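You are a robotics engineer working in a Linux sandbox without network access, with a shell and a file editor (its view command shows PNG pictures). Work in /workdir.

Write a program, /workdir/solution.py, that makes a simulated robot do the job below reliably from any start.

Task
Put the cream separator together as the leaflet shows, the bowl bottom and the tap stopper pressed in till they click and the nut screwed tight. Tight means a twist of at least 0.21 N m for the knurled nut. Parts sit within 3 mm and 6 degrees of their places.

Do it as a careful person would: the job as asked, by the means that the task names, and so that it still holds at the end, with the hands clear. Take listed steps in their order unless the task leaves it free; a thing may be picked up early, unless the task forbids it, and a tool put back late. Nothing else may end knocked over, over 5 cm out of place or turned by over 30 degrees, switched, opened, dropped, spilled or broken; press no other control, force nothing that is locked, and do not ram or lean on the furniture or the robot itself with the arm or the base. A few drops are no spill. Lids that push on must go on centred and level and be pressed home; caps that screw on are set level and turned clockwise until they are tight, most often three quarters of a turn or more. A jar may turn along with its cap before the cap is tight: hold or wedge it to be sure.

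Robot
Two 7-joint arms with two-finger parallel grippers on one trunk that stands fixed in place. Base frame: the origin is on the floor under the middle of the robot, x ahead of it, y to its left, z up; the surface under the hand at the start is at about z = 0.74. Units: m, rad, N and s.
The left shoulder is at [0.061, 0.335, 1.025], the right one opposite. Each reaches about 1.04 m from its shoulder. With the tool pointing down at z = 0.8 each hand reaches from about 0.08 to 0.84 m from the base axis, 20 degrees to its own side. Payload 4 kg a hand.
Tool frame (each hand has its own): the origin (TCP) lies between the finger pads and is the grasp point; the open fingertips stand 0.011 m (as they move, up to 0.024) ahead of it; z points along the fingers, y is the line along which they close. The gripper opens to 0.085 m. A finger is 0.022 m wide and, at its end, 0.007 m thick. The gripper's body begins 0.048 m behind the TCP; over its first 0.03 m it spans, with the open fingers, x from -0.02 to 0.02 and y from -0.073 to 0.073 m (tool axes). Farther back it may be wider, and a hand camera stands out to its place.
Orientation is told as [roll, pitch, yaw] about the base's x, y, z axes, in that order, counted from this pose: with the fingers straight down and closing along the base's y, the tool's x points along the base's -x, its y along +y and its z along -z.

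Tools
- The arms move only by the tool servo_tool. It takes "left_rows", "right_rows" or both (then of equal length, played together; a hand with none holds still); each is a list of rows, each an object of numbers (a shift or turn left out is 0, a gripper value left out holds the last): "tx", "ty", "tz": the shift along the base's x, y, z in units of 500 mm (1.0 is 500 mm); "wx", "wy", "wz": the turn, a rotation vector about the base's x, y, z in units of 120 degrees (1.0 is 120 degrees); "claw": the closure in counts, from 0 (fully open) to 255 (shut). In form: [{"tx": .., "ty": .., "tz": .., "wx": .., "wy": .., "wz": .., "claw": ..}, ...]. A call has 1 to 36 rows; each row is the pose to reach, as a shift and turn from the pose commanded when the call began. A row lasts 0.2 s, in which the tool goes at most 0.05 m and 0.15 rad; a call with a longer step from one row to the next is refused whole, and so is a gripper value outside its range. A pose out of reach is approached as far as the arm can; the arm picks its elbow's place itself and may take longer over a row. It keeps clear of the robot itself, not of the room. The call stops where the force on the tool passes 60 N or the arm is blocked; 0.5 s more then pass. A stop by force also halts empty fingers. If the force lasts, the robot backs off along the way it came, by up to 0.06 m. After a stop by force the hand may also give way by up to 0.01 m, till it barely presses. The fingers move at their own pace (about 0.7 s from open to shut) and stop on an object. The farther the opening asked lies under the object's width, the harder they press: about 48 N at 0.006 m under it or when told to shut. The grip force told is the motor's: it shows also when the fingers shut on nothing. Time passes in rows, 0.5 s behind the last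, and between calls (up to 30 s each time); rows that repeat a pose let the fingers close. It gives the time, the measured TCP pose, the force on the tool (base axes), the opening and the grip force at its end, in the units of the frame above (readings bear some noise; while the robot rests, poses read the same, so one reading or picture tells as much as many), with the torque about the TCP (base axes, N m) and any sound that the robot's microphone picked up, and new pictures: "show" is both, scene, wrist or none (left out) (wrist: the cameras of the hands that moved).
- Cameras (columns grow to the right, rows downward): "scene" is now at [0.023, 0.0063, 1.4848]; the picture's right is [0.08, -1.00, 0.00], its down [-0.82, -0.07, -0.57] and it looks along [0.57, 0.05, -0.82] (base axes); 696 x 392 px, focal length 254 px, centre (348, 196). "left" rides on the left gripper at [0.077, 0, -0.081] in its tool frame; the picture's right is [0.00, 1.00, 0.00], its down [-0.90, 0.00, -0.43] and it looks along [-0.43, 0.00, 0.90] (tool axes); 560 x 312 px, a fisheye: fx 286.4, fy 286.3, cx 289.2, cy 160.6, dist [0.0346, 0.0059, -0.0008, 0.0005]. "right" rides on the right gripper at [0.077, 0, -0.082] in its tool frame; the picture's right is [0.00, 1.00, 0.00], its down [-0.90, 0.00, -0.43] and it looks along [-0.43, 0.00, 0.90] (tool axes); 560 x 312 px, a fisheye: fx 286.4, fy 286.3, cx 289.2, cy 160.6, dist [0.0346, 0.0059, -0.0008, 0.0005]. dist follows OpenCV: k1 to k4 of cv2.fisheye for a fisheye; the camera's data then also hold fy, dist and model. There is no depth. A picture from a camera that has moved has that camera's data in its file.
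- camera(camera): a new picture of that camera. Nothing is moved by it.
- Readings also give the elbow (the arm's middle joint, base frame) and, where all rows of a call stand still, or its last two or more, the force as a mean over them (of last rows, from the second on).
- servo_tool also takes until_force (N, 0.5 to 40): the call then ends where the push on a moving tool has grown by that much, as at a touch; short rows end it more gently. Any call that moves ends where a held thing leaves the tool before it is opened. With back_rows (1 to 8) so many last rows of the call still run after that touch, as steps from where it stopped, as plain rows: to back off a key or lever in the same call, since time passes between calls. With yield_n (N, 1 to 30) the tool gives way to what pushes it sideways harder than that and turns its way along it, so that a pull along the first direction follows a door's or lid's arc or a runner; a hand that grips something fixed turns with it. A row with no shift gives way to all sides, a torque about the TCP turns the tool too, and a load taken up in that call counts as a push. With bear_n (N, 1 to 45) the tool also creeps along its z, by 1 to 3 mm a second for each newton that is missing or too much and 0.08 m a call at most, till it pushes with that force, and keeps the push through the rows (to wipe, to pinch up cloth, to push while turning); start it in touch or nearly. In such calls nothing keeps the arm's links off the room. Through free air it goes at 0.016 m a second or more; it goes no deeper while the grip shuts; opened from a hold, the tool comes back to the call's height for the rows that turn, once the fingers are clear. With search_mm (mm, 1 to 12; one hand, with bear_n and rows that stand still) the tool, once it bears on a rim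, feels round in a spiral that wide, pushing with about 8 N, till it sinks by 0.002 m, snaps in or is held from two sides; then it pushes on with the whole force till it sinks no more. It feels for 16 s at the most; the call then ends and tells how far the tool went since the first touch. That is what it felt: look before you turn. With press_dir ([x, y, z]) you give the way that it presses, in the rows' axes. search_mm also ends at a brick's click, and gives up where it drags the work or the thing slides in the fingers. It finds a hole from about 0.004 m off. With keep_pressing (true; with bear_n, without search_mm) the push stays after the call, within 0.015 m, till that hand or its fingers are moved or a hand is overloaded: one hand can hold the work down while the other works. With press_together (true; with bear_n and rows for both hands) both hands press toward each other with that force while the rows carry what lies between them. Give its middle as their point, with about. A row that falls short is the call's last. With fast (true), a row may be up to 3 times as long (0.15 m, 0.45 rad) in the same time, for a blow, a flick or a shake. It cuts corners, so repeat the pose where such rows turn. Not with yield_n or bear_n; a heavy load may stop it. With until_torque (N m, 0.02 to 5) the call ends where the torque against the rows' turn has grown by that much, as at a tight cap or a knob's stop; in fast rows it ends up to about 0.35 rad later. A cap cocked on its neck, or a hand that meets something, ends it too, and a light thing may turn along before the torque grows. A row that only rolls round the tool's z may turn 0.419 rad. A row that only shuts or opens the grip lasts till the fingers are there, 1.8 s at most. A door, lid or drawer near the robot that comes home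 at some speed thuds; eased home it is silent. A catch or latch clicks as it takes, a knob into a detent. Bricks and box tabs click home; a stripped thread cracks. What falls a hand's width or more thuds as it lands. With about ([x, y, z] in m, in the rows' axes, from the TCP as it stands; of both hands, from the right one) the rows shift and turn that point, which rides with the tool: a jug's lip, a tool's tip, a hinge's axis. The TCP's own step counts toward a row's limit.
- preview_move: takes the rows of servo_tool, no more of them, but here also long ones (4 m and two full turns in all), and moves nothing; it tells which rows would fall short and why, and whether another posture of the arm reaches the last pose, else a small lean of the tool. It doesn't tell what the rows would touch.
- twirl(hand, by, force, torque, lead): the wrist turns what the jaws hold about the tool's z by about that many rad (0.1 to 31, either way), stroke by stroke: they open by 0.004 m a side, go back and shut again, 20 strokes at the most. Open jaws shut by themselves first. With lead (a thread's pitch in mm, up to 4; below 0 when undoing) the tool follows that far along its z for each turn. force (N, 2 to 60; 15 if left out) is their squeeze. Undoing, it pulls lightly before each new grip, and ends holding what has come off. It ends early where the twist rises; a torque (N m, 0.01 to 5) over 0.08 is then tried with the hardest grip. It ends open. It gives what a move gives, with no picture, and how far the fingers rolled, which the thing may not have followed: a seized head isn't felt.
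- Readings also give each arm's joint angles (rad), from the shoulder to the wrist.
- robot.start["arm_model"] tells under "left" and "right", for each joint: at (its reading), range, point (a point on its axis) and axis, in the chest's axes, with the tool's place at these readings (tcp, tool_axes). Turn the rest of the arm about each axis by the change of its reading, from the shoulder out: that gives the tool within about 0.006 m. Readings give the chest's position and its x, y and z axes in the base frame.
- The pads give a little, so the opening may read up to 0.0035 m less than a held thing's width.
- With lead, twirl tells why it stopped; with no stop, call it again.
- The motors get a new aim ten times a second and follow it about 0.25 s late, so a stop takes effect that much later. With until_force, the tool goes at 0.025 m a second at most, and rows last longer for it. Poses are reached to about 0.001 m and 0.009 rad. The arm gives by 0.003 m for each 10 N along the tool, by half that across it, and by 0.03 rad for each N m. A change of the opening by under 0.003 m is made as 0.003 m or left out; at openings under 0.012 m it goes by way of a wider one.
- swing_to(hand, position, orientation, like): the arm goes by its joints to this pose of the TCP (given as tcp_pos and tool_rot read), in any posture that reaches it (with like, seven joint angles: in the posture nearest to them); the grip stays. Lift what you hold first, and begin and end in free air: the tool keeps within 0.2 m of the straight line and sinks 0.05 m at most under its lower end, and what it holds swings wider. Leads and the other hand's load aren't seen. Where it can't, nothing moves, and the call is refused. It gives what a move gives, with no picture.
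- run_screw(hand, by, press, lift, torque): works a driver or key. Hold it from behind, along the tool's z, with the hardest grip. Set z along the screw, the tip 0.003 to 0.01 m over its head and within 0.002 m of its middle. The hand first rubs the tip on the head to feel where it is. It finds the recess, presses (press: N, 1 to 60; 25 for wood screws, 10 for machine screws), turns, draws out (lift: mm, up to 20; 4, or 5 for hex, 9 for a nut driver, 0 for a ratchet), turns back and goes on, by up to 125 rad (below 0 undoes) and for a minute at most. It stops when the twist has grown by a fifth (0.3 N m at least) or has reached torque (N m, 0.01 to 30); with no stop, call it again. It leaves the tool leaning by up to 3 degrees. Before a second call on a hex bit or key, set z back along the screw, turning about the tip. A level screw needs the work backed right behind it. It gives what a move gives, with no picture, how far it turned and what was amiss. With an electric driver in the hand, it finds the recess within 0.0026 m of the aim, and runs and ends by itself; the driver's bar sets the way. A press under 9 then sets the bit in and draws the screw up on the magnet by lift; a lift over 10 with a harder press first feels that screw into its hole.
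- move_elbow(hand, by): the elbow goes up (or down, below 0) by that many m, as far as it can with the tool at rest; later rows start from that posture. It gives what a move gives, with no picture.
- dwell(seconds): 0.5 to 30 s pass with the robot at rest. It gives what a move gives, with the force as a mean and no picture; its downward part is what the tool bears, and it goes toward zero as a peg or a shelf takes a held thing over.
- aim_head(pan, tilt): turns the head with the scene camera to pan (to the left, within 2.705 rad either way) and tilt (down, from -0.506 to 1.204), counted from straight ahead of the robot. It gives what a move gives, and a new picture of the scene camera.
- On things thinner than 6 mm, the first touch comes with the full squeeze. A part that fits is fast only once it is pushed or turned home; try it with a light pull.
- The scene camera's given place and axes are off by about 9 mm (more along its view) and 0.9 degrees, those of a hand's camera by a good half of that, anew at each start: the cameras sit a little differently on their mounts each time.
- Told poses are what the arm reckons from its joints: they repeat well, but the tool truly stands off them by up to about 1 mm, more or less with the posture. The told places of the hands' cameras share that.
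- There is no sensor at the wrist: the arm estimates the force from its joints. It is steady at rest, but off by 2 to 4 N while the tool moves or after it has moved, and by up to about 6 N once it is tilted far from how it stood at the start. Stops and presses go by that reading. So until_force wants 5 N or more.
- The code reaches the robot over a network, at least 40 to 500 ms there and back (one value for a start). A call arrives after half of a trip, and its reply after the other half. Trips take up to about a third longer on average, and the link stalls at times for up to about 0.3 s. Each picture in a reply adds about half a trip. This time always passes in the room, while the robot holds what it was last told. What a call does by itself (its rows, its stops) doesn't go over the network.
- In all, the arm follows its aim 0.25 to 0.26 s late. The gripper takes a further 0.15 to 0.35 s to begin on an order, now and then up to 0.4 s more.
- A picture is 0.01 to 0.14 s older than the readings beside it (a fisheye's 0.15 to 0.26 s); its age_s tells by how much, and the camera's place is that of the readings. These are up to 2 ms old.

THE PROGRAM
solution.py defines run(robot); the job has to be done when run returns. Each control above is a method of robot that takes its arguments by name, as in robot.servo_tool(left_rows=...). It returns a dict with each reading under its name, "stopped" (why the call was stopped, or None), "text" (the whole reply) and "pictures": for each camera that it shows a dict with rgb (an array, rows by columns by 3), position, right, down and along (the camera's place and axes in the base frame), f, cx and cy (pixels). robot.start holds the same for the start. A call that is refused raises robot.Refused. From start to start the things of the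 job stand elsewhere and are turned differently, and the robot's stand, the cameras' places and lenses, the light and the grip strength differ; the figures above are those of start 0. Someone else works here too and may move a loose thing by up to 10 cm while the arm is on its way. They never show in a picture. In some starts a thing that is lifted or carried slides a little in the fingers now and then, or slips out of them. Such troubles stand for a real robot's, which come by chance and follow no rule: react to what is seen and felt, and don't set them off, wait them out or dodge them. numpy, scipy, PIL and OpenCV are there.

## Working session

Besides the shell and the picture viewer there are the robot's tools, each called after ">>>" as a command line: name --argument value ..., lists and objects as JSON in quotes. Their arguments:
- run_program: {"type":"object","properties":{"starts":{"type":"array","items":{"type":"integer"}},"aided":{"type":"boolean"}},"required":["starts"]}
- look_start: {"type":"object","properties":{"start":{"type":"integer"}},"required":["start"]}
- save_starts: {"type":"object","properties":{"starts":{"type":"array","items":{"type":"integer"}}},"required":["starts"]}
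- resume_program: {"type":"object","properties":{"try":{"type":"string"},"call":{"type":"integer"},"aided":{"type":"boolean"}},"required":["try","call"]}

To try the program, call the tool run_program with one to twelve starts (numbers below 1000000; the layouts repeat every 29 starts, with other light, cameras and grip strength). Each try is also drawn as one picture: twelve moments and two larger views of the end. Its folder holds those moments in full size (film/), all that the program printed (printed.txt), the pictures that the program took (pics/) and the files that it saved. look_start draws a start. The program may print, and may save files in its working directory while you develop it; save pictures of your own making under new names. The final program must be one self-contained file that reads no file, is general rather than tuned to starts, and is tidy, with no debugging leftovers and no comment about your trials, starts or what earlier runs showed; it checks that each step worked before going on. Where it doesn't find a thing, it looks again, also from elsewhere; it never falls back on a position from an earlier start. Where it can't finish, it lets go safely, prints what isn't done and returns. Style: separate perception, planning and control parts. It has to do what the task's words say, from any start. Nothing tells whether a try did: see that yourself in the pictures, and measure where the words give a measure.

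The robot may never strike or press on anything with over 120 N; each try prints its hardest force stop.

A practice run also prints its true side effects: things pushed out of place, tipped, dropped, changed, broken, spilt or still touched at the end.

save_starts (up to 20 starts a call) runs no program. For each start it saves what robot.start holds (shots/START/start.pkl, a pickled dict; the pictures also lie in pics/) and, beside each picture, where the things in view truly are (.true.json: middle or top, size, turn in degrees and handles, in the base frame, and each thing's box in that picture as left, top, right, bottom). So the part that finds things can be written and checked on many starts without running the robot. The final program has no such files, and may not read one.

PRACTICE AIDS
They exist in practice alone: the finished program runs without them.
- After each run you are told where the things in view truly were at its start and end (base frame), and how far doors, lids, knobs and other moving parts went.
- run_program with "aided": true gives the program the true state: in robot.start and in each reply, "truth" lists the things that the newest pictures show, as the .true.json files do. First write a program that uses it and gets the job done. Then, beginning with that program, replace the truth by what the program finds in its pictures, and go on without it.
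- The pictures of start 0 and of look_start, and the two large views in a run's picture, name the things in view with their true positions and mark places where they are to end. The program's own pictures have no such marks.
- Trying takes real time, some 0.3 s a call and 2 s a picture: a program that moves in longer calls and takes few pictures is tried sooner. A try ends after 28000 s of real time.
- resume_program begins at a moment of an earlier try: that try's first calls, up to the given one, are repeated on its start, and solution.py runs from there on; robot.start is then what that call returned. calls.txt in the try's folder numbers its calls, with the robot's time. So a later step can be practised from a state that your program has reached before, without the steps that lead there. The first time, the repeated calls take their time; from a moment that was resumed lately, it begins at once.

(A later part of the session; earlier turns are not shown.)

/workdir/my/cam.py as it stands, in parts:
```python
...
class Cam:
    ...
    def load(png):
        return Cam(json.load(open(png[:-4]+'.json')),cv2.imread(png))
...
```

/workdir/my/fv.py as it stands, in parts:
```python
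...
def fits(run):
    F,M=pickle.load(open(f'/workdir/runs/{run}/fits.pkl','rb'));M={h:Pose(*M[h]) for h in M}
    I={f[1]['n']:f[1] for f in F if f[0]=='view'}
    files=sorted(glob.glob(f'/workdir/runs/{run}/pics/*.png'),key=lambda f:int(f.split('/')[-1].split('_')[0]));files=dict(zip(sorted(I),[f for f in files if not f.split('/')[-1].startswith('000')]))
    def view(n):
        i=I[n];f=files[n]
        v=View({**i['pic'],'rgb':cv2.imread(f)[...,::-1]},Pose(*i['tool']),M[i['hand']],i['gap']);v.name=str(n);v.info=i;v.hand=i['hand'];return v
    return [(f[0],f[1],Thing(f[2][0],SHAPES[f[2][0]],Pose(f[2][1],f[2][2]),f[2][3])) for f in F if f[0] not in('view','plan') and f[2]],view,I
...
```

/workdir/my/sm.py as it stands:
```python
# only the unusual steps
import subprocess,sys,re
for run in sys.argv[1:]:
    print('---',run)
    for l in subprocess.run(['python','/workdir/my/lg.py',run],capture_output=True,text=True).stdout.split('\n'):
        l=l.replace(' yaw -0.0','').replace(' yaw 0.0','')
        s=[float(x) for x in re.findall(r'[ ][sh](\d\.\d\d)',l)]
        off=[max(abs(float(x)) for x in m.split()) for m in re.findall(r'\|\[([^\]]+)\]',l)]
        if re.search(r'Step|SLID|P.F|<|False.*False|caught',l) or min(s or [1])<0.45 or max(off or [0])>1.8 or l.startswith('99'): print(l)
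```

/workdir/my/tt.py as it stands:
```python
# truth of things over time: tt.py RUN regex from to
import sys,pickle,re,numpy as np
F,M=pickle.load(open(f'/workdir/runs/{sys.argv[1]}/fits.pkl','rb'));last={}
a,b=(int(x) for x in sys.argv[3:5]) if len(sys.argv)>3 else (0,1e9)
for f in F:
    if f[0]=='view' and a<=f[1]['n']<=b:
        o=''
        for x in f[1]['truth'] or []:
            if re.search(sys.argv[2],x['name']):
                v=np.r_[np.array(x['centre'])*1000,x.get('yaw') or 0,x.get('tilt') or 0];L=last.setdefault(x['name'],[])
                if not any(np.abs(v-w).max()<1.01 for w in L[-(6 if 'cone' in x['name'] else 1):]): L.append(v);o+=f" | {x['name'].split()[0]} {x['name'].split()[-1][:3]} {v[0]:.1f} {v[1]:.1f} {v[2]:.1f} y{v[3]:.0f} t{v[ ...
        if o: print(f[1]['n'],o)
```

>>> run_program --starts '[25,26,27,28,6,9,10,11]' --aided true

```text
start 25: the program ran to its end; ended at 1368 s after 633 calls; force stops 0; side effects: none; picture: runs/027_start25/film.png
truly, at the start (base frame, m): rubber ring middle [0.618, -0.275, 0.762], turned -88.0 degrees; milk distributor middle [0.713, -0.062, 0.775], turned -171.0 degrees; cone disc middle [0.436, -0.101, 0.77], turned -88.0 degrees; cone disc middle [0.439, -0.191, 0.77], turned -88.0 degrees; cone disc middle [0.442, -0.281, 0.77], turned -88.0 degrees; cone disc middle [0.524, -0.098, 0.77], turned -88.0 degrees; cone disc middle [0.527, -0.188, 0.77], turned -88.0 degrees; cone disc middle [0.53, -0.278, 0.77], turned -88.0 degrees; necked disc middle [0.615, -0.185, 0.776], turned -88.0 degrees; bowl hood middle [0.703, -0.183, 0.781], turned -88.0 degrees; skim milk spout middle [0.806, 0.242, 0.774], turned -149.0 degrees; cream spout middle [0.486, 0.28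, 0.758], turned 26.0 degrees; float chamber middle [0.528, 0.473, 0.76], turned -24.0 degrees; milk tank middle [0.718, 0.468, 0.786], turned -83.0 degrees; milk float middle [0.786, 0.066, 0.752], turned 129.0 degrees; bowl bottom middle [0.477, -0.405, 0.762], turned -149.0 degrees
truly, at the end (base frame, m): skim milk spout middle [0.625, 0.134, 0.865], turned -90.0 degrees; cream spout middle [0.604, 0.108, 0.91], turned -90.0 degrees; float chamber middle [0.626, 0.101, 0.941], turned -65.0 degrees; milk tank middle [0.625, 0.1, 1.0], turned -106.0 degrees; tap stopper middle [0.625, 0.1, 1.017], turned -111.0 degrees
The separator is assembled.

start 26: the program ran to its end; ended at 1471 s after 677 calls; force stops 0; side effects: none; picture: runs/027_start26/film.png
truly, at the start (base frame, m): rubber ring middle [0.62, -0.408, 0.762], turned -85.0 degrees; milk distributor middle [0.804, -0.074, 0.765], turned 1.0 degrees; cone disc middle [0.429, -0.244, 0.77], turned -85.0 degrees; cone disc middle [0.437, -0.334, 0.77], turned -85.0 degrees; cone disc middle [0.445, -0.423, 0.77], turned -85.0 degrees; cone disc middle [0.517, -0.236, 0.77], turned -85.0 degrees; cone disc middle [0.525, -0.326, 0.77], turned -85.0 degrees; cone disc middle [0.533, -0.416, 0.77], turned -85.0 degrees; necked disc middle [0.612, -0.318, 0.776], turned -85.0 degrees; bowl hood middle [0.7, -0.31, 0.781], turned -85.0 degrees; skim milk spout middle [0.747, 0.165, 0.774], turned -172.0 degrees; cream spout middle [0.435, 0.201, 0.758], turned -101.0 degrees; float chamber middle [0.501, 0.422, 0.76], turned -107.0 degrees; milk tank middle [0.829, 0.398, 0.786], turned 130.0 degrees; milk float middle [0.745, 0.037, 0.752], turned 0.0 degrees; bowl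 bottom middle [0.552, -0.14, 0.762], turned -137.0 degrees
truly, at the end (base frame, m): skim milk spout middle [0.623, 0.034, 0.865], turned -87.0 degrees; cream spout middle [0.605, 0.007, 0.91], turned -89.0 degrees; float chamber middle [0.625, 0.0, 0.941], turned -120.0 degrees; milk tank middle [0.625, 0.0, 1.0], turned 98.0 degrees; tap stopper middle [0.625, 0.0, 1.017], turned -65.0 degrees; drying board middle [0.569, -0.322, 0.76], turned -85.0 degrees
Step 14: the cream spout does not sit right.
The separator is assembled.

start 27: the program ran to its end; ended at 1262 s after 663 calls; force stops 0; side effects: none; picture: runs/027_start27/film.png
truly, at the start (base frame, m): rubber ring middle [0.514, -0.351, 0.762], turned -91.0 degrees; milk distributor middle [0.526, -0.079, 0.765], turned -73.0 degrees; cone disc middle [0.342, -0.167, 0.77], turned -91.0 degrees; cone disc middle [0.34, -0.257, 0.77], turned -91.0 degrees; cone disc middle [0.338, -0.347, 0.77], turned -91.0 degrees; cone disc middle [0.43, -0.169, 0.77], turned -91.0 degrees; cone disc middle [0.428, -0.259, 0.77], turned -91.0 degrees; cone disc middle [0.426, -0.349, 0.77], turned -91.0 degrees; necked disc middle [0.516, -0.261, 0.776], turned -91.0 degrees; bowl hood middle [0.669, -0.265, 0.777], turned 151.0 degrees; skim milk spout middle [0.756, 0.2, 0.774], turned -166.0 degrees; cream spout middle [0.369, 0.196, 0.758], turned -53.0 degrees; float chamber middle [0.368, 0.407, 0.76], turned 116.0 degrees; milk tank middle [0.603, 0.433, 0.786], turned 106.0 degrees; milk float middle [0.351, 0.046, 0.752], turned 111.0 degrees; bowl bottom middle [0.633, -0.091, 0.761], turned -74.0 degrees
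truly, at the end (base frame, m): skim milk spout middle [0.526, 0.084, 0.865], turned -91.0 degrees; cream spout middle [0.504, 0.057, 0.91], turned -90.0 degrees; float chamber middle [0.526, 0.049, 0.941], turned 101.0 degrees; milk tank middle [0.525, 0.05, 1.0], turned 58.0 degrees; tap stopper middle [0.525, 0.05, 1.017], turned 51.0 degrees
Step 2: the rubber ring lies otherwise than planned for.
Step 17: the milk tank slipped out of the fingers.
The separator is assembled.

start 28: the program ran to its end; ended at 1443 s after 595 calls; force stops 0; side effects: none; picture: runs/027_start28/film.png
truly, at the start (base frame, m): rubber ring middle [0.569, -0.346, 0.762], turned -100.0 degrees; milk distributor middle [0.658, -0.012, 0.774], turned 163.0 degrees; cone disc middle [0.427, -0.139, 0.77], turned -100.0 degrees; cone disc middle [0.412, -0.227, 0.77], turned -100.0 degrees; cone disc middle [0.396, -0.316, 0.77], turned -100.0 degrees; cone disc middle [0.514, -0.154, 0.77], turned -100.0 degrees; cone disc middle [0.498, -0.243, 0.77], turned -100.0 degrees; cone disc middle [0.483, -0.331, 0.77], turned -100.0 degrees; necked disc middle [0.585, -0.258, 0.776], turned -100.0 degrees; bowl hood middle [0.718, -0.377, 0.777], turned -11.0 degrees; skim milk spout middle [0.793, 0.158, 0.774], turned 140.0 degrees; cream spout middle [0.46, 0.24, 0.758], turned -148.0 degrees; float chamber middle [0.436, 0.45, 0.76], turned -78.0 degrees; milk tank middle [0.731, 0.409, 0.786], turned -123.0 degrees; milk float middle [0.441, 0.075, 0.752], turned 45.0 degrees; bowl bottom middle [0.699, -0.17, 0.767], turned -8.0 degrees
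truly, at the end (base frame, m): skim milk spout middle [0.576, 0.084, 0.865], turned -90.0 degrees; cream spout middle [0.554, 0.058, 0.91], turned -90.0 degrees; float chamber middle [0.575, 0.05, 0.941], turned -114.0 degrees; milk tank middle [0.575, 0.05, 1.0], turned -156.0 degrees; tap stopper middle [0.575, 0.05, 1.017], turned -84.0 degrees
The separator is assembled.

start 6: the program ran to its end; ended at 1320 s after 681 calls; force stops 0; side effects: none; picture: runs/027_start6/film.png
truly, at the start (base frame, m): rubber ring middle [0.555, -0.471, 0.762], turned -89.0 degrees; milk distributor middle [0.478, -0.038, 0.771], turned -13.0 degrees; cone disc middle [0.376, -0.294, 0.77], turned -89.0 degrees; cone disc middle [0.377, -0.384, 0.77], turned -89.0 degrees; cone disc middle [0.379, -0.474, 0.77], turned -89.0 degrees; cone disc middle [0.464, -0.293, 0.77], turned -89.0 degrees; cone disc middle [0.465, -0.383, 0.77], turned -89.0 degrees; cone disc middle [0.467, -0.473, 0.77], turned -89.0 degrees; necked disc middle [0.553, -0.381, 0.776], turned -89.0 degrees; bowl hood middle [0.755, -0.061, 0.771], turned 75.0 degrees; skim milk spout middle [0.737, 0.116, 0.774], turned -178.0 degrees; cream spout middle [0.455, 0.136, 0.758], turned 18.0 degrees; float chamber middle [0.364, 0.341, 0.76], turned -116.0 degrees; milk tank middle [0.603, 0.371, 0.786], turned -120.0 degrees; milk float middle [0.38, -0.165, 0.752], turned -15.0 degrees; bowl bottom middle [0.49, -0.127, 0.762], turned 166.0 degrees
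truly, at the end (base frame, m): skim milk spout middle [0.576, -0.015, 0.865], turned -90.0 degrees; cream spout middle [0.555, -0.043, 0.91], turned -90.0 degrees; float chamber middle [0.576, -0.05, 0.941], turned -87.0 degrees; milk tank middle [0.575, -0.05, 1.0], turned -166.0 degrees; tap stopper middle [0.575, -0.05, 1.017], turned 146.0 degrees; drying board middle [0.51, -0.382, 0.76], turned -89.0 degrees
The separator is assembled.

start 9: the program ran to its end; ended at 1588 s after 749 calls; force stops 0; side effects: none; picture: runs/027_start9/film.png
truly, at the start (base frame, m): rubber ring middle [0.607, -0.359, 0.762], turned -88.0 degrees; milk distributor middle [0.726, -0.118, 0.771], turned 134.0 degrees; cone disc middle [0.425, -0.185, 0.77], turned -88.0 degrees; cone disc middle [0.428, -0.275, 0.77], turned -88.0 degrees; cone disc middle [0.431, -0.365, 0.77], turned -88.0 degrees; cone disc middle [0.513, -0.182, 0.77], turned -88.0 degrees; cone disc middle [0.516, -0.272, 0.77], turned -88.0 degrees; cone disc middle [0.519, -0.362, 0.77], turned -88.0 degrees; necked disc middle [0.604, -0.269, 0.776], turned -88.0 degrees; bowl hood middle [0.714, -0.29, 0.781], turned 7.0 degrees; skim milk spout middle [0.623, 0.231, 0.774], turned -80.0 degrees; cream spout middle [0.416, 0.268, 0.758], turned -74.0 degrees; float chamber middle [0.395, 0.47, 0.76], turned 161.0 degrees; milk tank middle [0.65, 0.481, 0.786], turned -174.0 degrees; milk float middle [0.435, -0.058, 0.752], turned -114.0 degrees; bowl bottom middle [0.649, -0.13, 0.766], turned 60.0 degrees
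truly, at the end (base frame, m): skim milk spout middle [0.572, 0.085, 0.865], turned -87.0 degrees; cream spout middle [0.553, 0.056, 0.91], turned -88.0 degrees; float chamber middle [0.574, 0.049, 0.941], turned 97.0 degrees; milk tank middle [0.574, 0.048, 1.0], turned 144.0 degrees; tap stopper middle [0.574, 0.048, 1.017], turned 125.0 degrees
Step 2: the rubber ring slipped out of the fingers.
Step 18: the tap stopper caught on its way down.
Step 18: the tap stopper caught on its way down.
The separator is assembled.

start 10: the program ran to its end; ended at 1386 s after 642 calls; force stops 0; side effects: none; picture: runs/027_start10/film.png
truly, at the start (base frame, m): rubber ring middle [0.531, -0.449, 0.762], turned -81.0 degrees; milk distributor middle [0.661, -0.156, 0.765], turned 62.0 degrees; cone disc middle [0.329, -0.299, 0.77], turned -81.0 degrees; cone disc middle [0.343, -0.388, 0.77], turned -81.0 degrees; cone disc middle [0.357, -0.477, 0.77], turned -81.0 degrees; cone disc middle [0.416, -0.285, 0.77], turned -81.0 degrees; cone disc middle [0.43, -0.374, 0.77], turned -81.0 degrees; cone disc middle [0.444, -0.463, 0.77], turned -81.0 degrees; necked disc middle [0.517, -0.36, 0.776], turned -81.0 degrees; bowl hood middle [0.369, -0.131, 0.771], turned -119.0 degrees; skim milk spout middle [0.708, 0.022, 0.774], turned -110.0 degrees; cream spout middle [0.479, 0.14, 0.758], turned -10.0 degrees; float chamber middle [0.385, 0.445, 0.76], turned -151.0 degrees; milk tank middle [0.594, 0.372, 0.786], turned 9.0 degrees; milk float middle [0.481, -0.162, 0.752], turned 27.0 degrees; bowl bottom middle [0.706, -0.219, 0.762], turned -30.0 degrees
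truly, at the end (base frame, m): skim milk spout middle [0.526, -0.015, 0.865], turned -91.0 degrees; cream spout middle [0.504, -0.043, 0.91], turned -88.0 degrees; float chamber middle [0.526, -0.05, 0.941], turned 135.0 degrees; milk tank middle [0.525, -0.05, 1.0], turned -50.0 degrees; tap stopper middle [0.525, -0.05, 1.017], turned -178.0 degrees; drying board middle [0.474, -0.367, 0.76], turned -81.0 degrees
Step 14: the cream spout slipped out of the fingers.
Step 14: the fingers met something on the way to the cream spout.
Step 14: the cream spout is not where it was.
The separator is assembled.

start 11: the program ran to its end; ended at 1313 s after 630 calls; force stops 0; side effects: none; picture: runs/027_start11/film.png
truly, at the start (base frame, m): rubber ring middle [0.588, -0.363, 0.762], turned -87.0 degrees; milk distributor middle [0.694, -0.045, 0.765], turned 31.0 degrees; cone disc middle [0.402, -0.193, 0.77], turned -87.0 degrees; cone disc middle [0.407, -0.283, 0.77], turned -87.0 degrees; cone disc middle [0.412, -0.373, 0.77], turned -87.0 degrees; cone disc middle [0.49, -0.188, 0.77], turned -87.0 degrees; cone disc middle [0.495, -0.278, 0.77], turned -87.0 degrees; cone disc middle [0.5, -0.368, 0.77], turned -87.0 degrees; necked disc middle [0.583, -0.273, 0.776], turned -87.0 degrees; bowl hood middle [0.705, -0.292, 0.781], turned -27.0 degrees; skim milk spout middle [0.804, 0.138, 0.774], turned -124.0 degrees; cream spout middle [0.448, 0.241, 0.758], turned 81.0 degrees; float chamber middle [0.467, 0.541, 0.76], turned -18.0 degrees; milk tank middle [0.666, 0.463, 0.786], turned -94.0 degrees; milk float middle [0.423, 0.08, 0.752], turned 95.0 degrees; bowl bottom middle [0.573, -0.124, 0.766], turned 107.0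 degrees
truly, at the end (base frame, m): skim milk spout middle [0.575, 0.084, 0.865], turned -90.0 degrees; cream spout middle [0.554, 0.057, 0.91], turned -90.0 degrees; float chamber middle [0.575, 0.05, 0.941], turned -62.0 degrees; milk tank middle [0.575, 0.05, 1.0], turned -130.0 degrees; tap stopper middle [0.575, 0.05, 1.017], turned -114.0 degrees
The separator is assembled.
```

```bash
cd /workdir && export OMP_NUM_THREADS=1 && python my/sm.py 027_start25 027_start26 027_start27 027_start28 027_start6 027_start9 027_start10 027_start11 | cut -c1-900; ls runs/027_start25; cat runs/027_start25/printed.txt
```

```text
--- 027_start25
1@150 PrT c2.3 l-42 h0.66 h0.42 |rests 3.4 |[-1.4 -0.4 0.5] t2.4 s0.57
17@581 PrT c2.9 l-66 h0.67 h0.53 |rests 1.7 |[-0.  0.1 2. ] t0.3 s0.70 |pressed 20: 0.4 False |pressed 32: -0.4 True |[ 0.4 0. -0.7] t0.1 s0.75 |yaw 0.1 s0.80 |yaw 0.4 s0.77
--- 027_start26
1@114 PrT c2.0 l-42 h0.70 h0.72SLID |rests 4.3 |[-0.5 -0.3 -0.8] t0.8 s0.69
13@427 PlT c0.2 l0 h0.61 h0.54 |rests 0.2 |[ 4.9 -0.9 6.9] t7.7 yaw 32.6 s0.69 |[ 4.3 -0.2 5.4] t6.1 yaw 32.7 s0.58 |Step 14: the cream spout does not sit right.@458 PlT c0.3 l-0 h0.55 h0.59 |rests 0.1 |[0.8 0.4 0.4] t0.2 yaw 1.3 s0.73 |yaw 3.0 s0.51 |yaw 1.2 s0.71
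16@562 PlT c0.8 l12 h0.35 h0.34 |rests 0.2 |[-0.1 -0.2 0.5] t0.6 s0.56 |yaw 3.0 s0.75 |yaw 1.3 s0.69
17@590 PrF c2.3 l-90 PrF c2.3 l-90 h0.41 h0.40 |rests 5.6 PrT c3.2 l66 h0.79 h0.74 |rests 2.1 |[-0. -0.4 -0.4] t0.3 s0.82 |pressed 20: 2.4 True |[ 0.2 -0. -1. ] t0.4 s0.77 |yaw 3.0 s0.75 |yaw 1.3 s0.69
--- 027_start27
0@72 PrT c2.5 l-66 h0.61 h0.68SLID |rests 1.3 |[-0.2 0.3 0.9] t0.2 s0.73 |pressed 20: -0.9 True |[-0.3 0.2 0.1] t0.3 s0.82
1@115 PrT c1.8 l-42 |Step 2: the rubber ring lies otherwise than planned for.@123 PrT c2.0 l-42 h0.77 h0.75 |rests 3.7 |[-0.6 -0.4 -0.1] t0.7 s0.78
16@520 PlT c0.1 l0 <530 left> |Step 17: the milk tank slipped out of the fingers.@531 PlT c0.1 l0 h0.46 h0.41 |rests 0.4 |[-0.2 -0.1 -0.6] t0.4 s0.64 |yaw -0.8 s0.78 |yaw 0.5 s0.79
17@574 PrF c2.6 l-90 PrF c2.6 l-90 h0.57 h0.69 |rests -2.2 PrT c2.7 l-66 h0.71 h0.59 |rests 1.9 |[-0.8 -1.5 1.2] t1.1 s0.74 |pressed 20: 0.6 False |pressed 32: -0.3 True |[-0.2 -0. -0.8] t0.2 s0.79 |yaw -0.7 s0.81 |yaw 0.6 s0.79
--- 027_start28
0@72 PrT c2.6 l-58 h0.52 h0.63 |rests 6.0 |[-0.1 -0.5 2. ] t0.2 s0.66 |pressed 20: -0.1 False |pressed 32: -1.4 True |[-0.1 0.1 -0.1] t0.1 s0.80
--- 027_start6
0@72 PrT c3.8 l66 h0.28 h0.54SLID |rests 2.4 |[0.1 0.4 2. ] t0.0 s0.67 |pressed 20: -2.3 True |[-0.2 -0.3 -0. ] t0.1 s0.66
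1@112 PrT c2.0 l-42 h0.60 h0.59SLID |rests 4.0 |[-0.7 0.1 0.8] t2.0 s0.58
2@138 PrT c0.5 l-10 h0.60 h0.57 |rests 0.6 |[-0.5 0.3 0.8] t1.2 s0.39 |[0.1 0.3 1.9] t0.4 s0.41
11@374 PrF c1.9 l-36 PrF c1.9 l-36 h0.63 h0.66 |rests -1.7 PrT c1.6 l0 h0.78 h0.68 |rests 9.8 |6.2  |3.2  |0.8 the twist at the wri |[ 0.1 0.2 -0.1] t0.7 s0.77
13@472 PlT c0.4 l-0 h0.68 h0.65SLID |rests 0.7 |[ 0.8 0.1 -0.4] t0.2 yaw -0.6 s0.77 |yaw 0.1 s0.60 |yaw -0.0 s0.77
14@500 PlT c0.2 l-0 h0.60 h0.59 |rests -0.0 |[2. 0.7 0.2] t0.5 s0.67 |yaw 0.1 s0.60 |yaw -0.1 s0.75
16@559 PlT c0.3 l6 h0.40 h0.41 |rests 0.4 |[ 0.2 -0.2 0.9] t0.8 s0.56 |yaw -0.7 s0.76 |yaw -0.4 s0.73
17@589 PrF c2.3 l90 PrF c2.3 l90 h0.65 h0.65 |rests 0.2 PlT c2.8 l-66 h0.53 h0.32 |rests 2.6 |[ 0.5 -0.4 1.5] t0.7 s0.63 |pressed 20: 1.0 False |pressed 32: 0.1 True |[ 0.1 -0.1 -0. ] t0.1 s0.72 |yaw -0.6 s0.77 |yaw -0.3 s0.70
--- 027_start9
0@72 PrF c5.9 l105 PrF c5.9 l105 h0.43 h0.37 |rests -0.8 PlT c0.3 l-0 h0.68 h0.70 |rests 1.5 |[ 0.4 -0.  2.2] t0.1 s0.66 |pressed 20: -1.4 False |pressed 32: -2.3 True |[ 0.1 -0.1 0.4] t0.1 s0.71
1@149 PrT c2.0 l-42 h0.57 <164 left> |Step 2: the rubber ring slipped out of the fingers.@165 PrT c2.0 l-42 h0.60 h0.63 |rests 4.3 |[ 0.4 -0.7 0.7] t1.2 s0.61
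17@635 PrT c2.7 l-66 h0.63 h0.53SLID |rests 15.7 |rests 14.2 |Step 18: the tap stopper caught on its way down.@661 h0.42 |rests 14.6 |rests 12.7 |Step 18: the tap stopper caught on its way down.@669 h0.48 |rests 3.3 |[-1.4 -1.7 1.4] t0.2 s0.65 PlT c1.9 l58 h0.72 h0.70 |rests 1.6 |[ 0.2 -1.  0.5] t0.3 s0.78 |pressed 20: 2.1 False |pressed 32: 1.1 True |[-0.9 -0.7 0.1] t0.6 s0.79 |yaw 3.2 s0.79 |yaw 2.4 s0.77
--- 027_start10
10@340 PrT c0.1 l-0 h0.44 h0.55 |rests 0.1 |[-0.1 -0.2 -0.2] t0.3 s0.64
12@394 PrT c0.6 l12 h0.69 h0.66SLID |rests -0.9 |[1.3 0.4 0.1] t0.3 yaw -0.3 s0.74 |yaw -1.2 s0.69
13@421 PlT c0.3 l-0 <433 left> |Step 14: the cream spout slipped out of the fingers.@434 PlT c0.3 l-0 |Step 14: the fingers met something on the way to the cream s@459 |Step 14: the cream spout is not where it was.@461 PlT c0.4 l-12 h0.49 h0.38 |rests 1.9 |[0.7 0.4 0.2] t0.6 yaw 1.6 s0.74 |yaw -0.8 s0.79 |yaw 1.8 s0.75
16@564 PlT c0.2 l0 h0.42 h0.41 |rests 0.2 |[-0.1 -0.3 0.7] t0.5 s0.59 |yaw -1.0 s0.81 |yaw 2.0 s0.76
--- 027_start11
11@369 PlF c1.7 l-12 PlF c1.7 l-12 h0.63 h0.79 |rests -0.9 PrT c1.7 l0 h0.74 h0.75 |rests 9.2 |6.7  |4.7  |1.9 the twist at the wri |[0.1 0.2 0.2] t0.8 s0.69
calls.txt
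film
film.png
fits.pkl
log.txt
pics
printed.txt
solution.py
state00.pkl
state01.pkl
state02.pkl
state03.pkl
state04.pkl
state05.pkl
state06.pkl
state07.pkl
state08.pkl
state09.pkl
state10.pkl
state11.pkl
state12.pkl
state13.pkl
state14.pkl
state15.pkl
state16.pkl
state17.pkl
state18.pkl
The separator is assembled.
```

View /workdir/runs/027_start26/film.png

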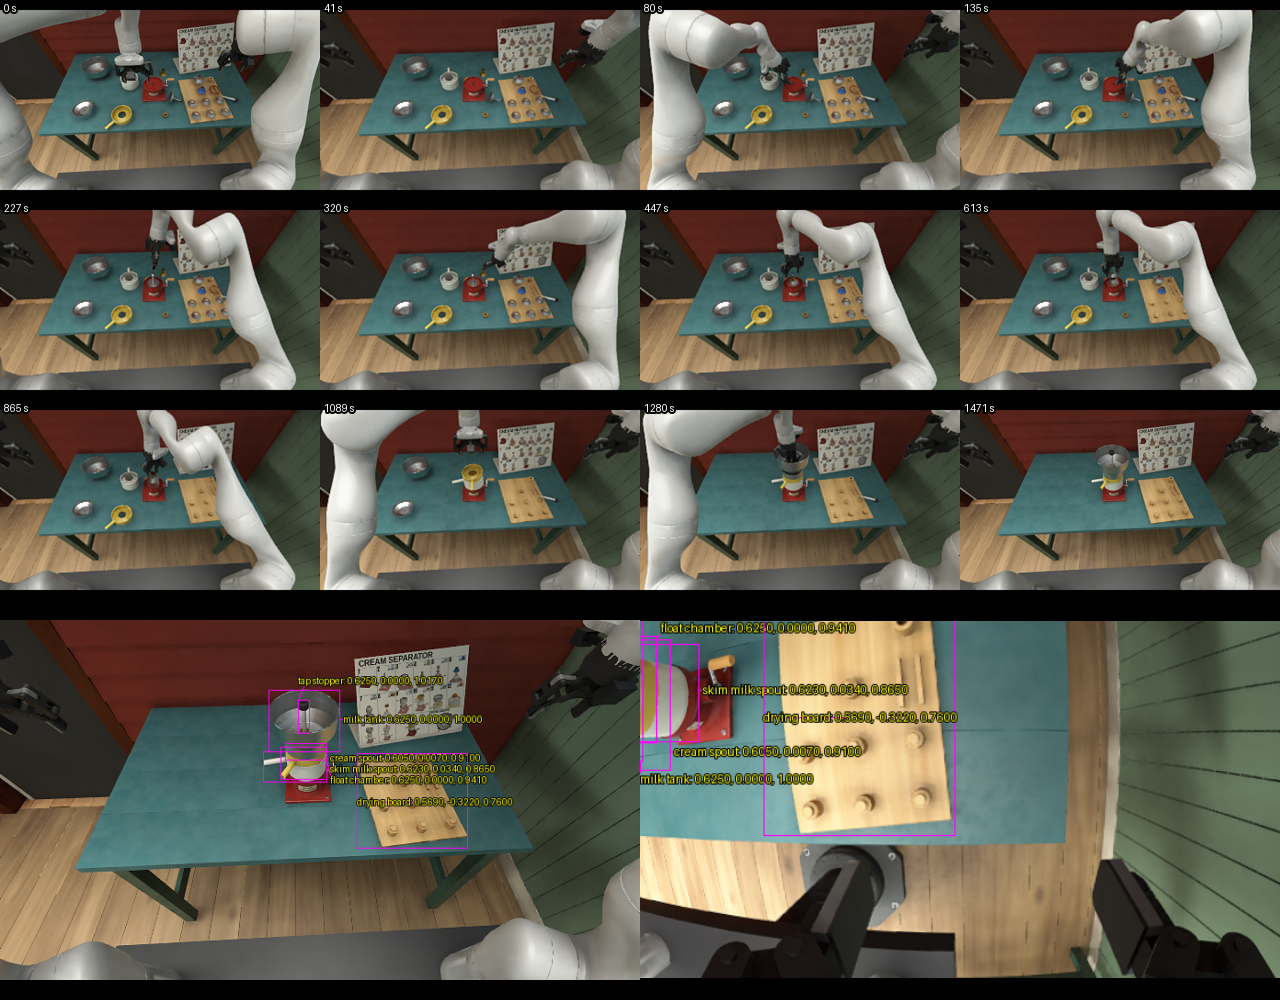

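```bash
cd /workdir && cat > my/ver.py <<'E'
# last seen truth of every part against its seat (aided runs)
import sys,pickle,numpy as np
sys.path.insert(0,'/workdir/my')
for run in sys.argv[1:]:
    F,M=pickle.load(open(f'/workdir/runs/{run}/fits.pkl','rb'));st=pickle.load(open(f'/workdir/runs/{run}/state00.pkl','rb'))
    b=np.round(st['fix'][0][1][:2]/0.025)*0.025;last={};discs={}
    for f in F:
        if f[0]=='view':
            for x in f[1]['truth'] or []:
                c=np.array(x['centre']);v=np.r_[(c[:2]-b)*1000,(c[2]-.74)*1000,x.get('tilt') or 0,x.get('yaw') or 0]
                if x['name']=='cone disc':
                    if np.hypot(*v[:2])<10 and v[2]<145: discs[round(v[2]/4-0.0)]=v
                else: last[x['name']]=v
    o=''
    for n,v in last.items():
        if n in('drying board',):continue
        o+=f" | {n.split()[-1][:4] if 'spout' not in n else n[:4]} {v[0]:.0f},{v[1]:.0f},{v[2]:.0f}"+(f' t{v[3]:.0f}' if v[3]>1.5 else '')+(f' y{v[4]:.0f}' if 'spout' in n else '')
    print(run,o,'| discs',[f'{v[2]:.0f}' for k,v in sorted(discs.items())])
E
python my/ver.py 027_start{25,26,27,28,6,9,10,11}; python my/lg.py 027_start26 436 460;  python my/tt.py 027_start26 'cream|skim' 425 475
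```

```text
027_start25  | ring 0,0,105 | dist 0,0,131 | disc 0,0,149 | hood 0,0,138 | skim 0,34,125 y-90 | crea -21,8,170 y-90 | cham 1,1,201 | tank 0,0,260 | floa 0,0,204 | bott 0,0,137 | discs ['119', '123', '127', '131', '135', '139']
027_start26  | ring 0,0,105 | dist 0,0,131 | disc 0,0,149 | hood 0,0,138 | skim -2,34,125 y-87 | crea -20,7,170 y-89 | cham 0,0,201 | tank 0,0,260 | floa -1,-1,204 | bott 0,0,137 | nut 0,0,175 | discs ['119', '123', '127', '131', '135', '139']
027_start27  | ring -1,0,105 | dist 0,-1,131 | disc 0,-1,149 | hood 0,-1,138 | skim 1,34,125 y-91 | crea -21,7,170 y-90 | cham 1,-1,201 | tank 0,0,260 | floa 0,0,204 | bott 0,0,137 | discs ['119', '123', '127', '131', '135', '139']
027_start28  | ring -0,0,105 | dist -0,0,131 | disc -0,0,149 | hood -0,0,138 | skim 1,34,125 y-90 | crea -21,8,170 y-90 | cham -0,0,201 | tank -0,0,260 | floa -0,0,204 | bott -0,0,137 | discs ['119', '123', '127', '131', '135', '139']
027_start6  | ring -0,0,105 | dist -0,0,131 | disc 1,-1,149 | hood -0,-1,138 | skim 1,35,125 y-90 | crea -20,7,170 y-90 | cham 1,0,201 | tank -0,0,260 | floa -1,0,204 | bott -0,0,137 | discs ['119', '123', '127', '131', '135', '139']
027_start9  | ring -0,0,105 | dist -0,0,131 | disc -1,0,149 | hood -1,0,138 | skim -3,35,125 y-87 | crea -22,6,170 y-88 | cham -1,-1,201 | tank -1,-2,260 | floa -2,-1,204 | bott -0,0,137 | discs ['119', '123', '127', '131', '135', '139']
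027_start10  | ring 0,0,105 | dist 0,-1,131 | disc 0,-1,149 | hood 0,-1,138 | skim 1,35,125 y-91 | crea -21,7,170 y-88 | cham 1,0,201 | tank 0,0,260 | floa -1,-1,204 | bott 0,0,137 | discs ['119', '123', '127', '131', '135', '139']
027_start11  | ring -0,0,105 | dist -0,0,131 | disc 1,0,149 | hood -0,0,138 | skim -0,34,125 y-90 | crea -21,7,170 y-90 | cham -0,0,201 | tank -0,0,260 | floa -0,0,204 | bott -0,0,137 | discs ['119', '123', '127', '131', '135', '139']
436 t1019 l1 p[469.3 243.8 782.8] F[-0.8 -0.5 -1.2] g4.4
437 t1022 l3 {until_force: 18.0} p[469. 243.7 827.9] F[-1.2 -0.8 -2.1] g4.4
  held cream spout s0.61 d[-0. -0.3 0. ] r[-0. -0.3 1.5]
440 t1028 l18 p[629.8 56.4 954.5] F[-0.7 -1. -2.6] g4.4
  held cream spout s0.54 d[-0. -0.3 0. ] r[0.1 -0.3 1.5]
443 t1032 l1 p[629.6 56.5 954.9] F[-0.7 -1. -2.7] g4.4
444 t1034 l4 {until_force: 8.0} p[629.8 56.7 934.8] F[-3.3 -0.1 2.9] g4.4
##  cream spout: rests 0.2 mm over its place
445 t1035 l1 p[629.8 56.6 934.8] F[-2. -1. -2.1] g4.4
446 t1036 l1 p[629.5 56.2 934.5] F[-0.9 -1. -1.8] g14.9
447 t1038 l3 p[629.4 56.1 979.5] F[-1.5 -0.7 -0.8] g14.9
450 t1042 l6 p[529.9  58.1 1020.2] F[0.3 -2.5 -0.7] g85.3
##  cream spout: seen at [4.9 -0.9 6.9] tilt 7.7 yaw 32.6 score 0.69
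453 t1048 l13 p[596.   9.7 1046.8] F[-0.9 -0.9 -1.7] g85.3
456 t1055 l18 p[598.4  20.5 1043.5] F[-0.4 -0.6 -2.1] g85.3
457 t1058 l11 p[599.8  25.8 1046. ] F[-0.3 -0.4 -1.4] g85.3
##  cream spout: seen at [4.3 -0.2 5.4] tilt 6.1 yaw 32.7 score 0.58
## Step 14: the cream spout does not sit right.
460 t1067 l17 p[567.2  36. 1041.2] F[-1.2 -0.6 -2.3] g85.3
427  | skim spo 625.0 35.0 865.0 y-91 t0 | cream spo 435.0 201.0 758.0 y-101 t0
439  | cream spo 434.0 202.0 803.0 y-102 t0
442  | cream spo 605.0 8.0 930.0 y-89 t1
449  | skim spo 623.0 33.0 865.0 y-87 t5 | cream spo 607.0 -4.0 915.0 y-58 t8
```

```bash
cd /workdir && python my/lg.py 027_start9 640 700;  python my/tt.py 027_start9 'stopper|tank|skim|cream' 630 749
```

```text
641 t1346 r17 p[570. -471.5 911.9] F[0.2 0.8 0.2] g85.2
  rest tap stopper True s0.74 p[615.9 -509.1 746.4] d[0.2 -0. -0.8] t85.7
  plan tap stopper right finalTrue c2.7 lean-66 tilt24/66 drop0 h96 0s
644 t1350 r7 p[553.4 -460.3 870.1] F[0.9 1.1 0.7] g40.0
645 t1353 r9 {until_force: 16.0} p[532.5 -445.7 816.1] F[1.9 1.1 -0.1] g40.0
  rest tap stopper True s0.73 p[615.8 -509.1 746.4] d[-0.1 -0.  0.1] t85.7
648 t1357 r4 {until_force: 10.0} p[527. -455.4 772.7] F[1.1 2.7 0.1] g40.0
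649 t1358 r1 p[527.4 -455.4 772.3] F[0.7 2.6 1. ] g25.2
650 t1361 r3 {until_force: 18.0} p[533.8 -445.3 816.6] F[-0.9 3. -2.3] g25.2
  held tap stopper s0.63 d[0. -0.2 0. ] r[0.5 0. 0.4]
653 t1371 r36 p[529.9  23.2 1144.7] F[-2.4 1.6 -0.7] g25.2
654 t1374 r11 p[565.2  33.5 1096.8] F[-2.1 2.4 1.1] g25.2
  held tap stopper s0.53 d[4.2 -0.3 0.9] r[-0.2 -6.4 -0.3] SLID
657 t1376 r1 p[566.2  34.2 1101.1] F[-1.3 0.1 -1.6] g25.2
658 t1378 r6 {until_force: 8.0} p[566.2  34.6 1088.6] F[-1.3 0.6 2.6] g25.2 STOP r5 force
##  tap stopper: rests 15.7 mm over its place
659 t1396 r3 {bear_n: 8.0, search_mm: 4} p[564.  37.8 1087.3] F[-2.7 -0.9 7.3] g25.2 the right tool went since the first touch: [-0.0032, 0.0023, -0.0013]
660 t1397 r4 {until_force: 8.0} p[564.4  39.1 1087. ] F[-2.1 0.7 0.3] g25.2 STOP r3 force
##  tap stopper: rests 14.2 mm over its place
661 t1398 r2 {until_force: 18.0} p[563.  38.4 1101.1] F[-1.5 2. -1.3] g25.2
## Step 18: the tap stopper caught on its way down.
662 t1399 r1 p[564.9  33.5 1100.8] F[-1.7 2.5 0.8] g25.2
  held tap stopper s0.42 d[-0.  0. -0.1] r[0.2 0.1 -0.4]
665 t1402 r1 p[564.9  33.6 1100.5] F[-2.5 2.4 -1. ] g25.2
666 t1404 r6 {until_force: 8.0} p[564.6  33.7 1087.7] F[-3.7 1.7 0.8] g25.2 STOP r5 force
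##  tap stopper: rests 14.6 mm over its place
667 t1422 r3 {bear_n: 8.0, search_mm: 4} p[562.6  36.6 1085.9] F[-1.9 -1.3 8. ] g25.6 the right tool went since the first touch: [-0.0031, 0.0017, -0.0016]
668 t1423 r3 {until_force: 8.0} p[562.  38. 1085.6] F[-1.9 1.4 2.6] g25.6 STOP r3 force
##  tap stopper: rests 12.7 mm over its place
669 t1424 r2 {until_force: 18.0} p[560.8  38.1 1100.2] F[-2.8 0.5 -1. ] g25.6
## Step 18: the tap stopper caught on its way down.
670 t1430 r22 p[477.2 184.1 1150.8] F[0. -0.2 0.7] g25.6
671 t1436 r26 p[450.4 232.1 790. ] F[0. -0.1 0.7] g25.6
  held tap stopper s0.48 d[0.1 -0.  0. ] r[0.9 0.7 -0.8]
674 t1438 r1 p[450.3 232.2 790.4] F[-0.7 1.2 0. ] g25.6
675 t1440 r4 {until_force: 8.0} p[451.1 232.5 772.1] F[-1.2 0.7 6.5] g25.6
##  tap stopper: rests 3.3 mm over its place
676 t1441 r1 p[450.1 231.6 772. ] F[-0.8 2.1 0.5] g25.6
677 t1442 r1 p[450. 231.5 771.9] F[-1.  1.8 -0.3] g40.4
678 t1444 r3 p[450.5 231.4 817.1] F[-0.1 1. -2.5] g40.4
679 t1451 r31 p[469.3 -500.6 1139.3] F[-0.5 3.1 -1.1] g40.4
680 t1454 swing_to right p[470.1 -499.9 1139.4] F[0.1 1.5 -0.7] g40.4
681 t1456 l9 p[498.  246.9 1121.1] F[0.6 -0.3 1.7] g85.2
684 t1462 l19 p[481.  310.9 1120.7] F[-0.4 -1.3 1.5] g85.2
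688 t1469 l18 p[459.9 285.5 1118.5] F[-0.6 0.6 0.9] g85.2
689 t1473 l15 p[446.4 261.5 1120.9] F[-0.6 0.6 1.6] g85.2
  search tap stopper OpenGround 2s s0.86 c[473.7 280. 752.6] t86
692 t1481 l19 p[483.5 278.7 932.9] F[-0.8 0.3 3.1] g85.2
696 t1488 l17 p[466.6 269.1 913.6] F[0.1 1.4 1.3] g85.2
  found tap stopper True s0.81 c[474.4 280.2 750.4] t86
699 t1494 l17 p[541.2  69. 1133.9] F[-0.3 0.3 0.4] g85.2
632  | skim spo 576.0 85.0 865.0 y-90 t0 | cream spo 555.0 57.0 910.0 y-91 t0 | milk tan 575.0 50.0 1000.0 y142 t0
673  | skim spo 572.0 85.0 865.0 y-87 t0 | cream spo 553.0 56.0 910.0 y-88 t0 | milk tan 574.0 48.0 1000.0 y144 t0
```

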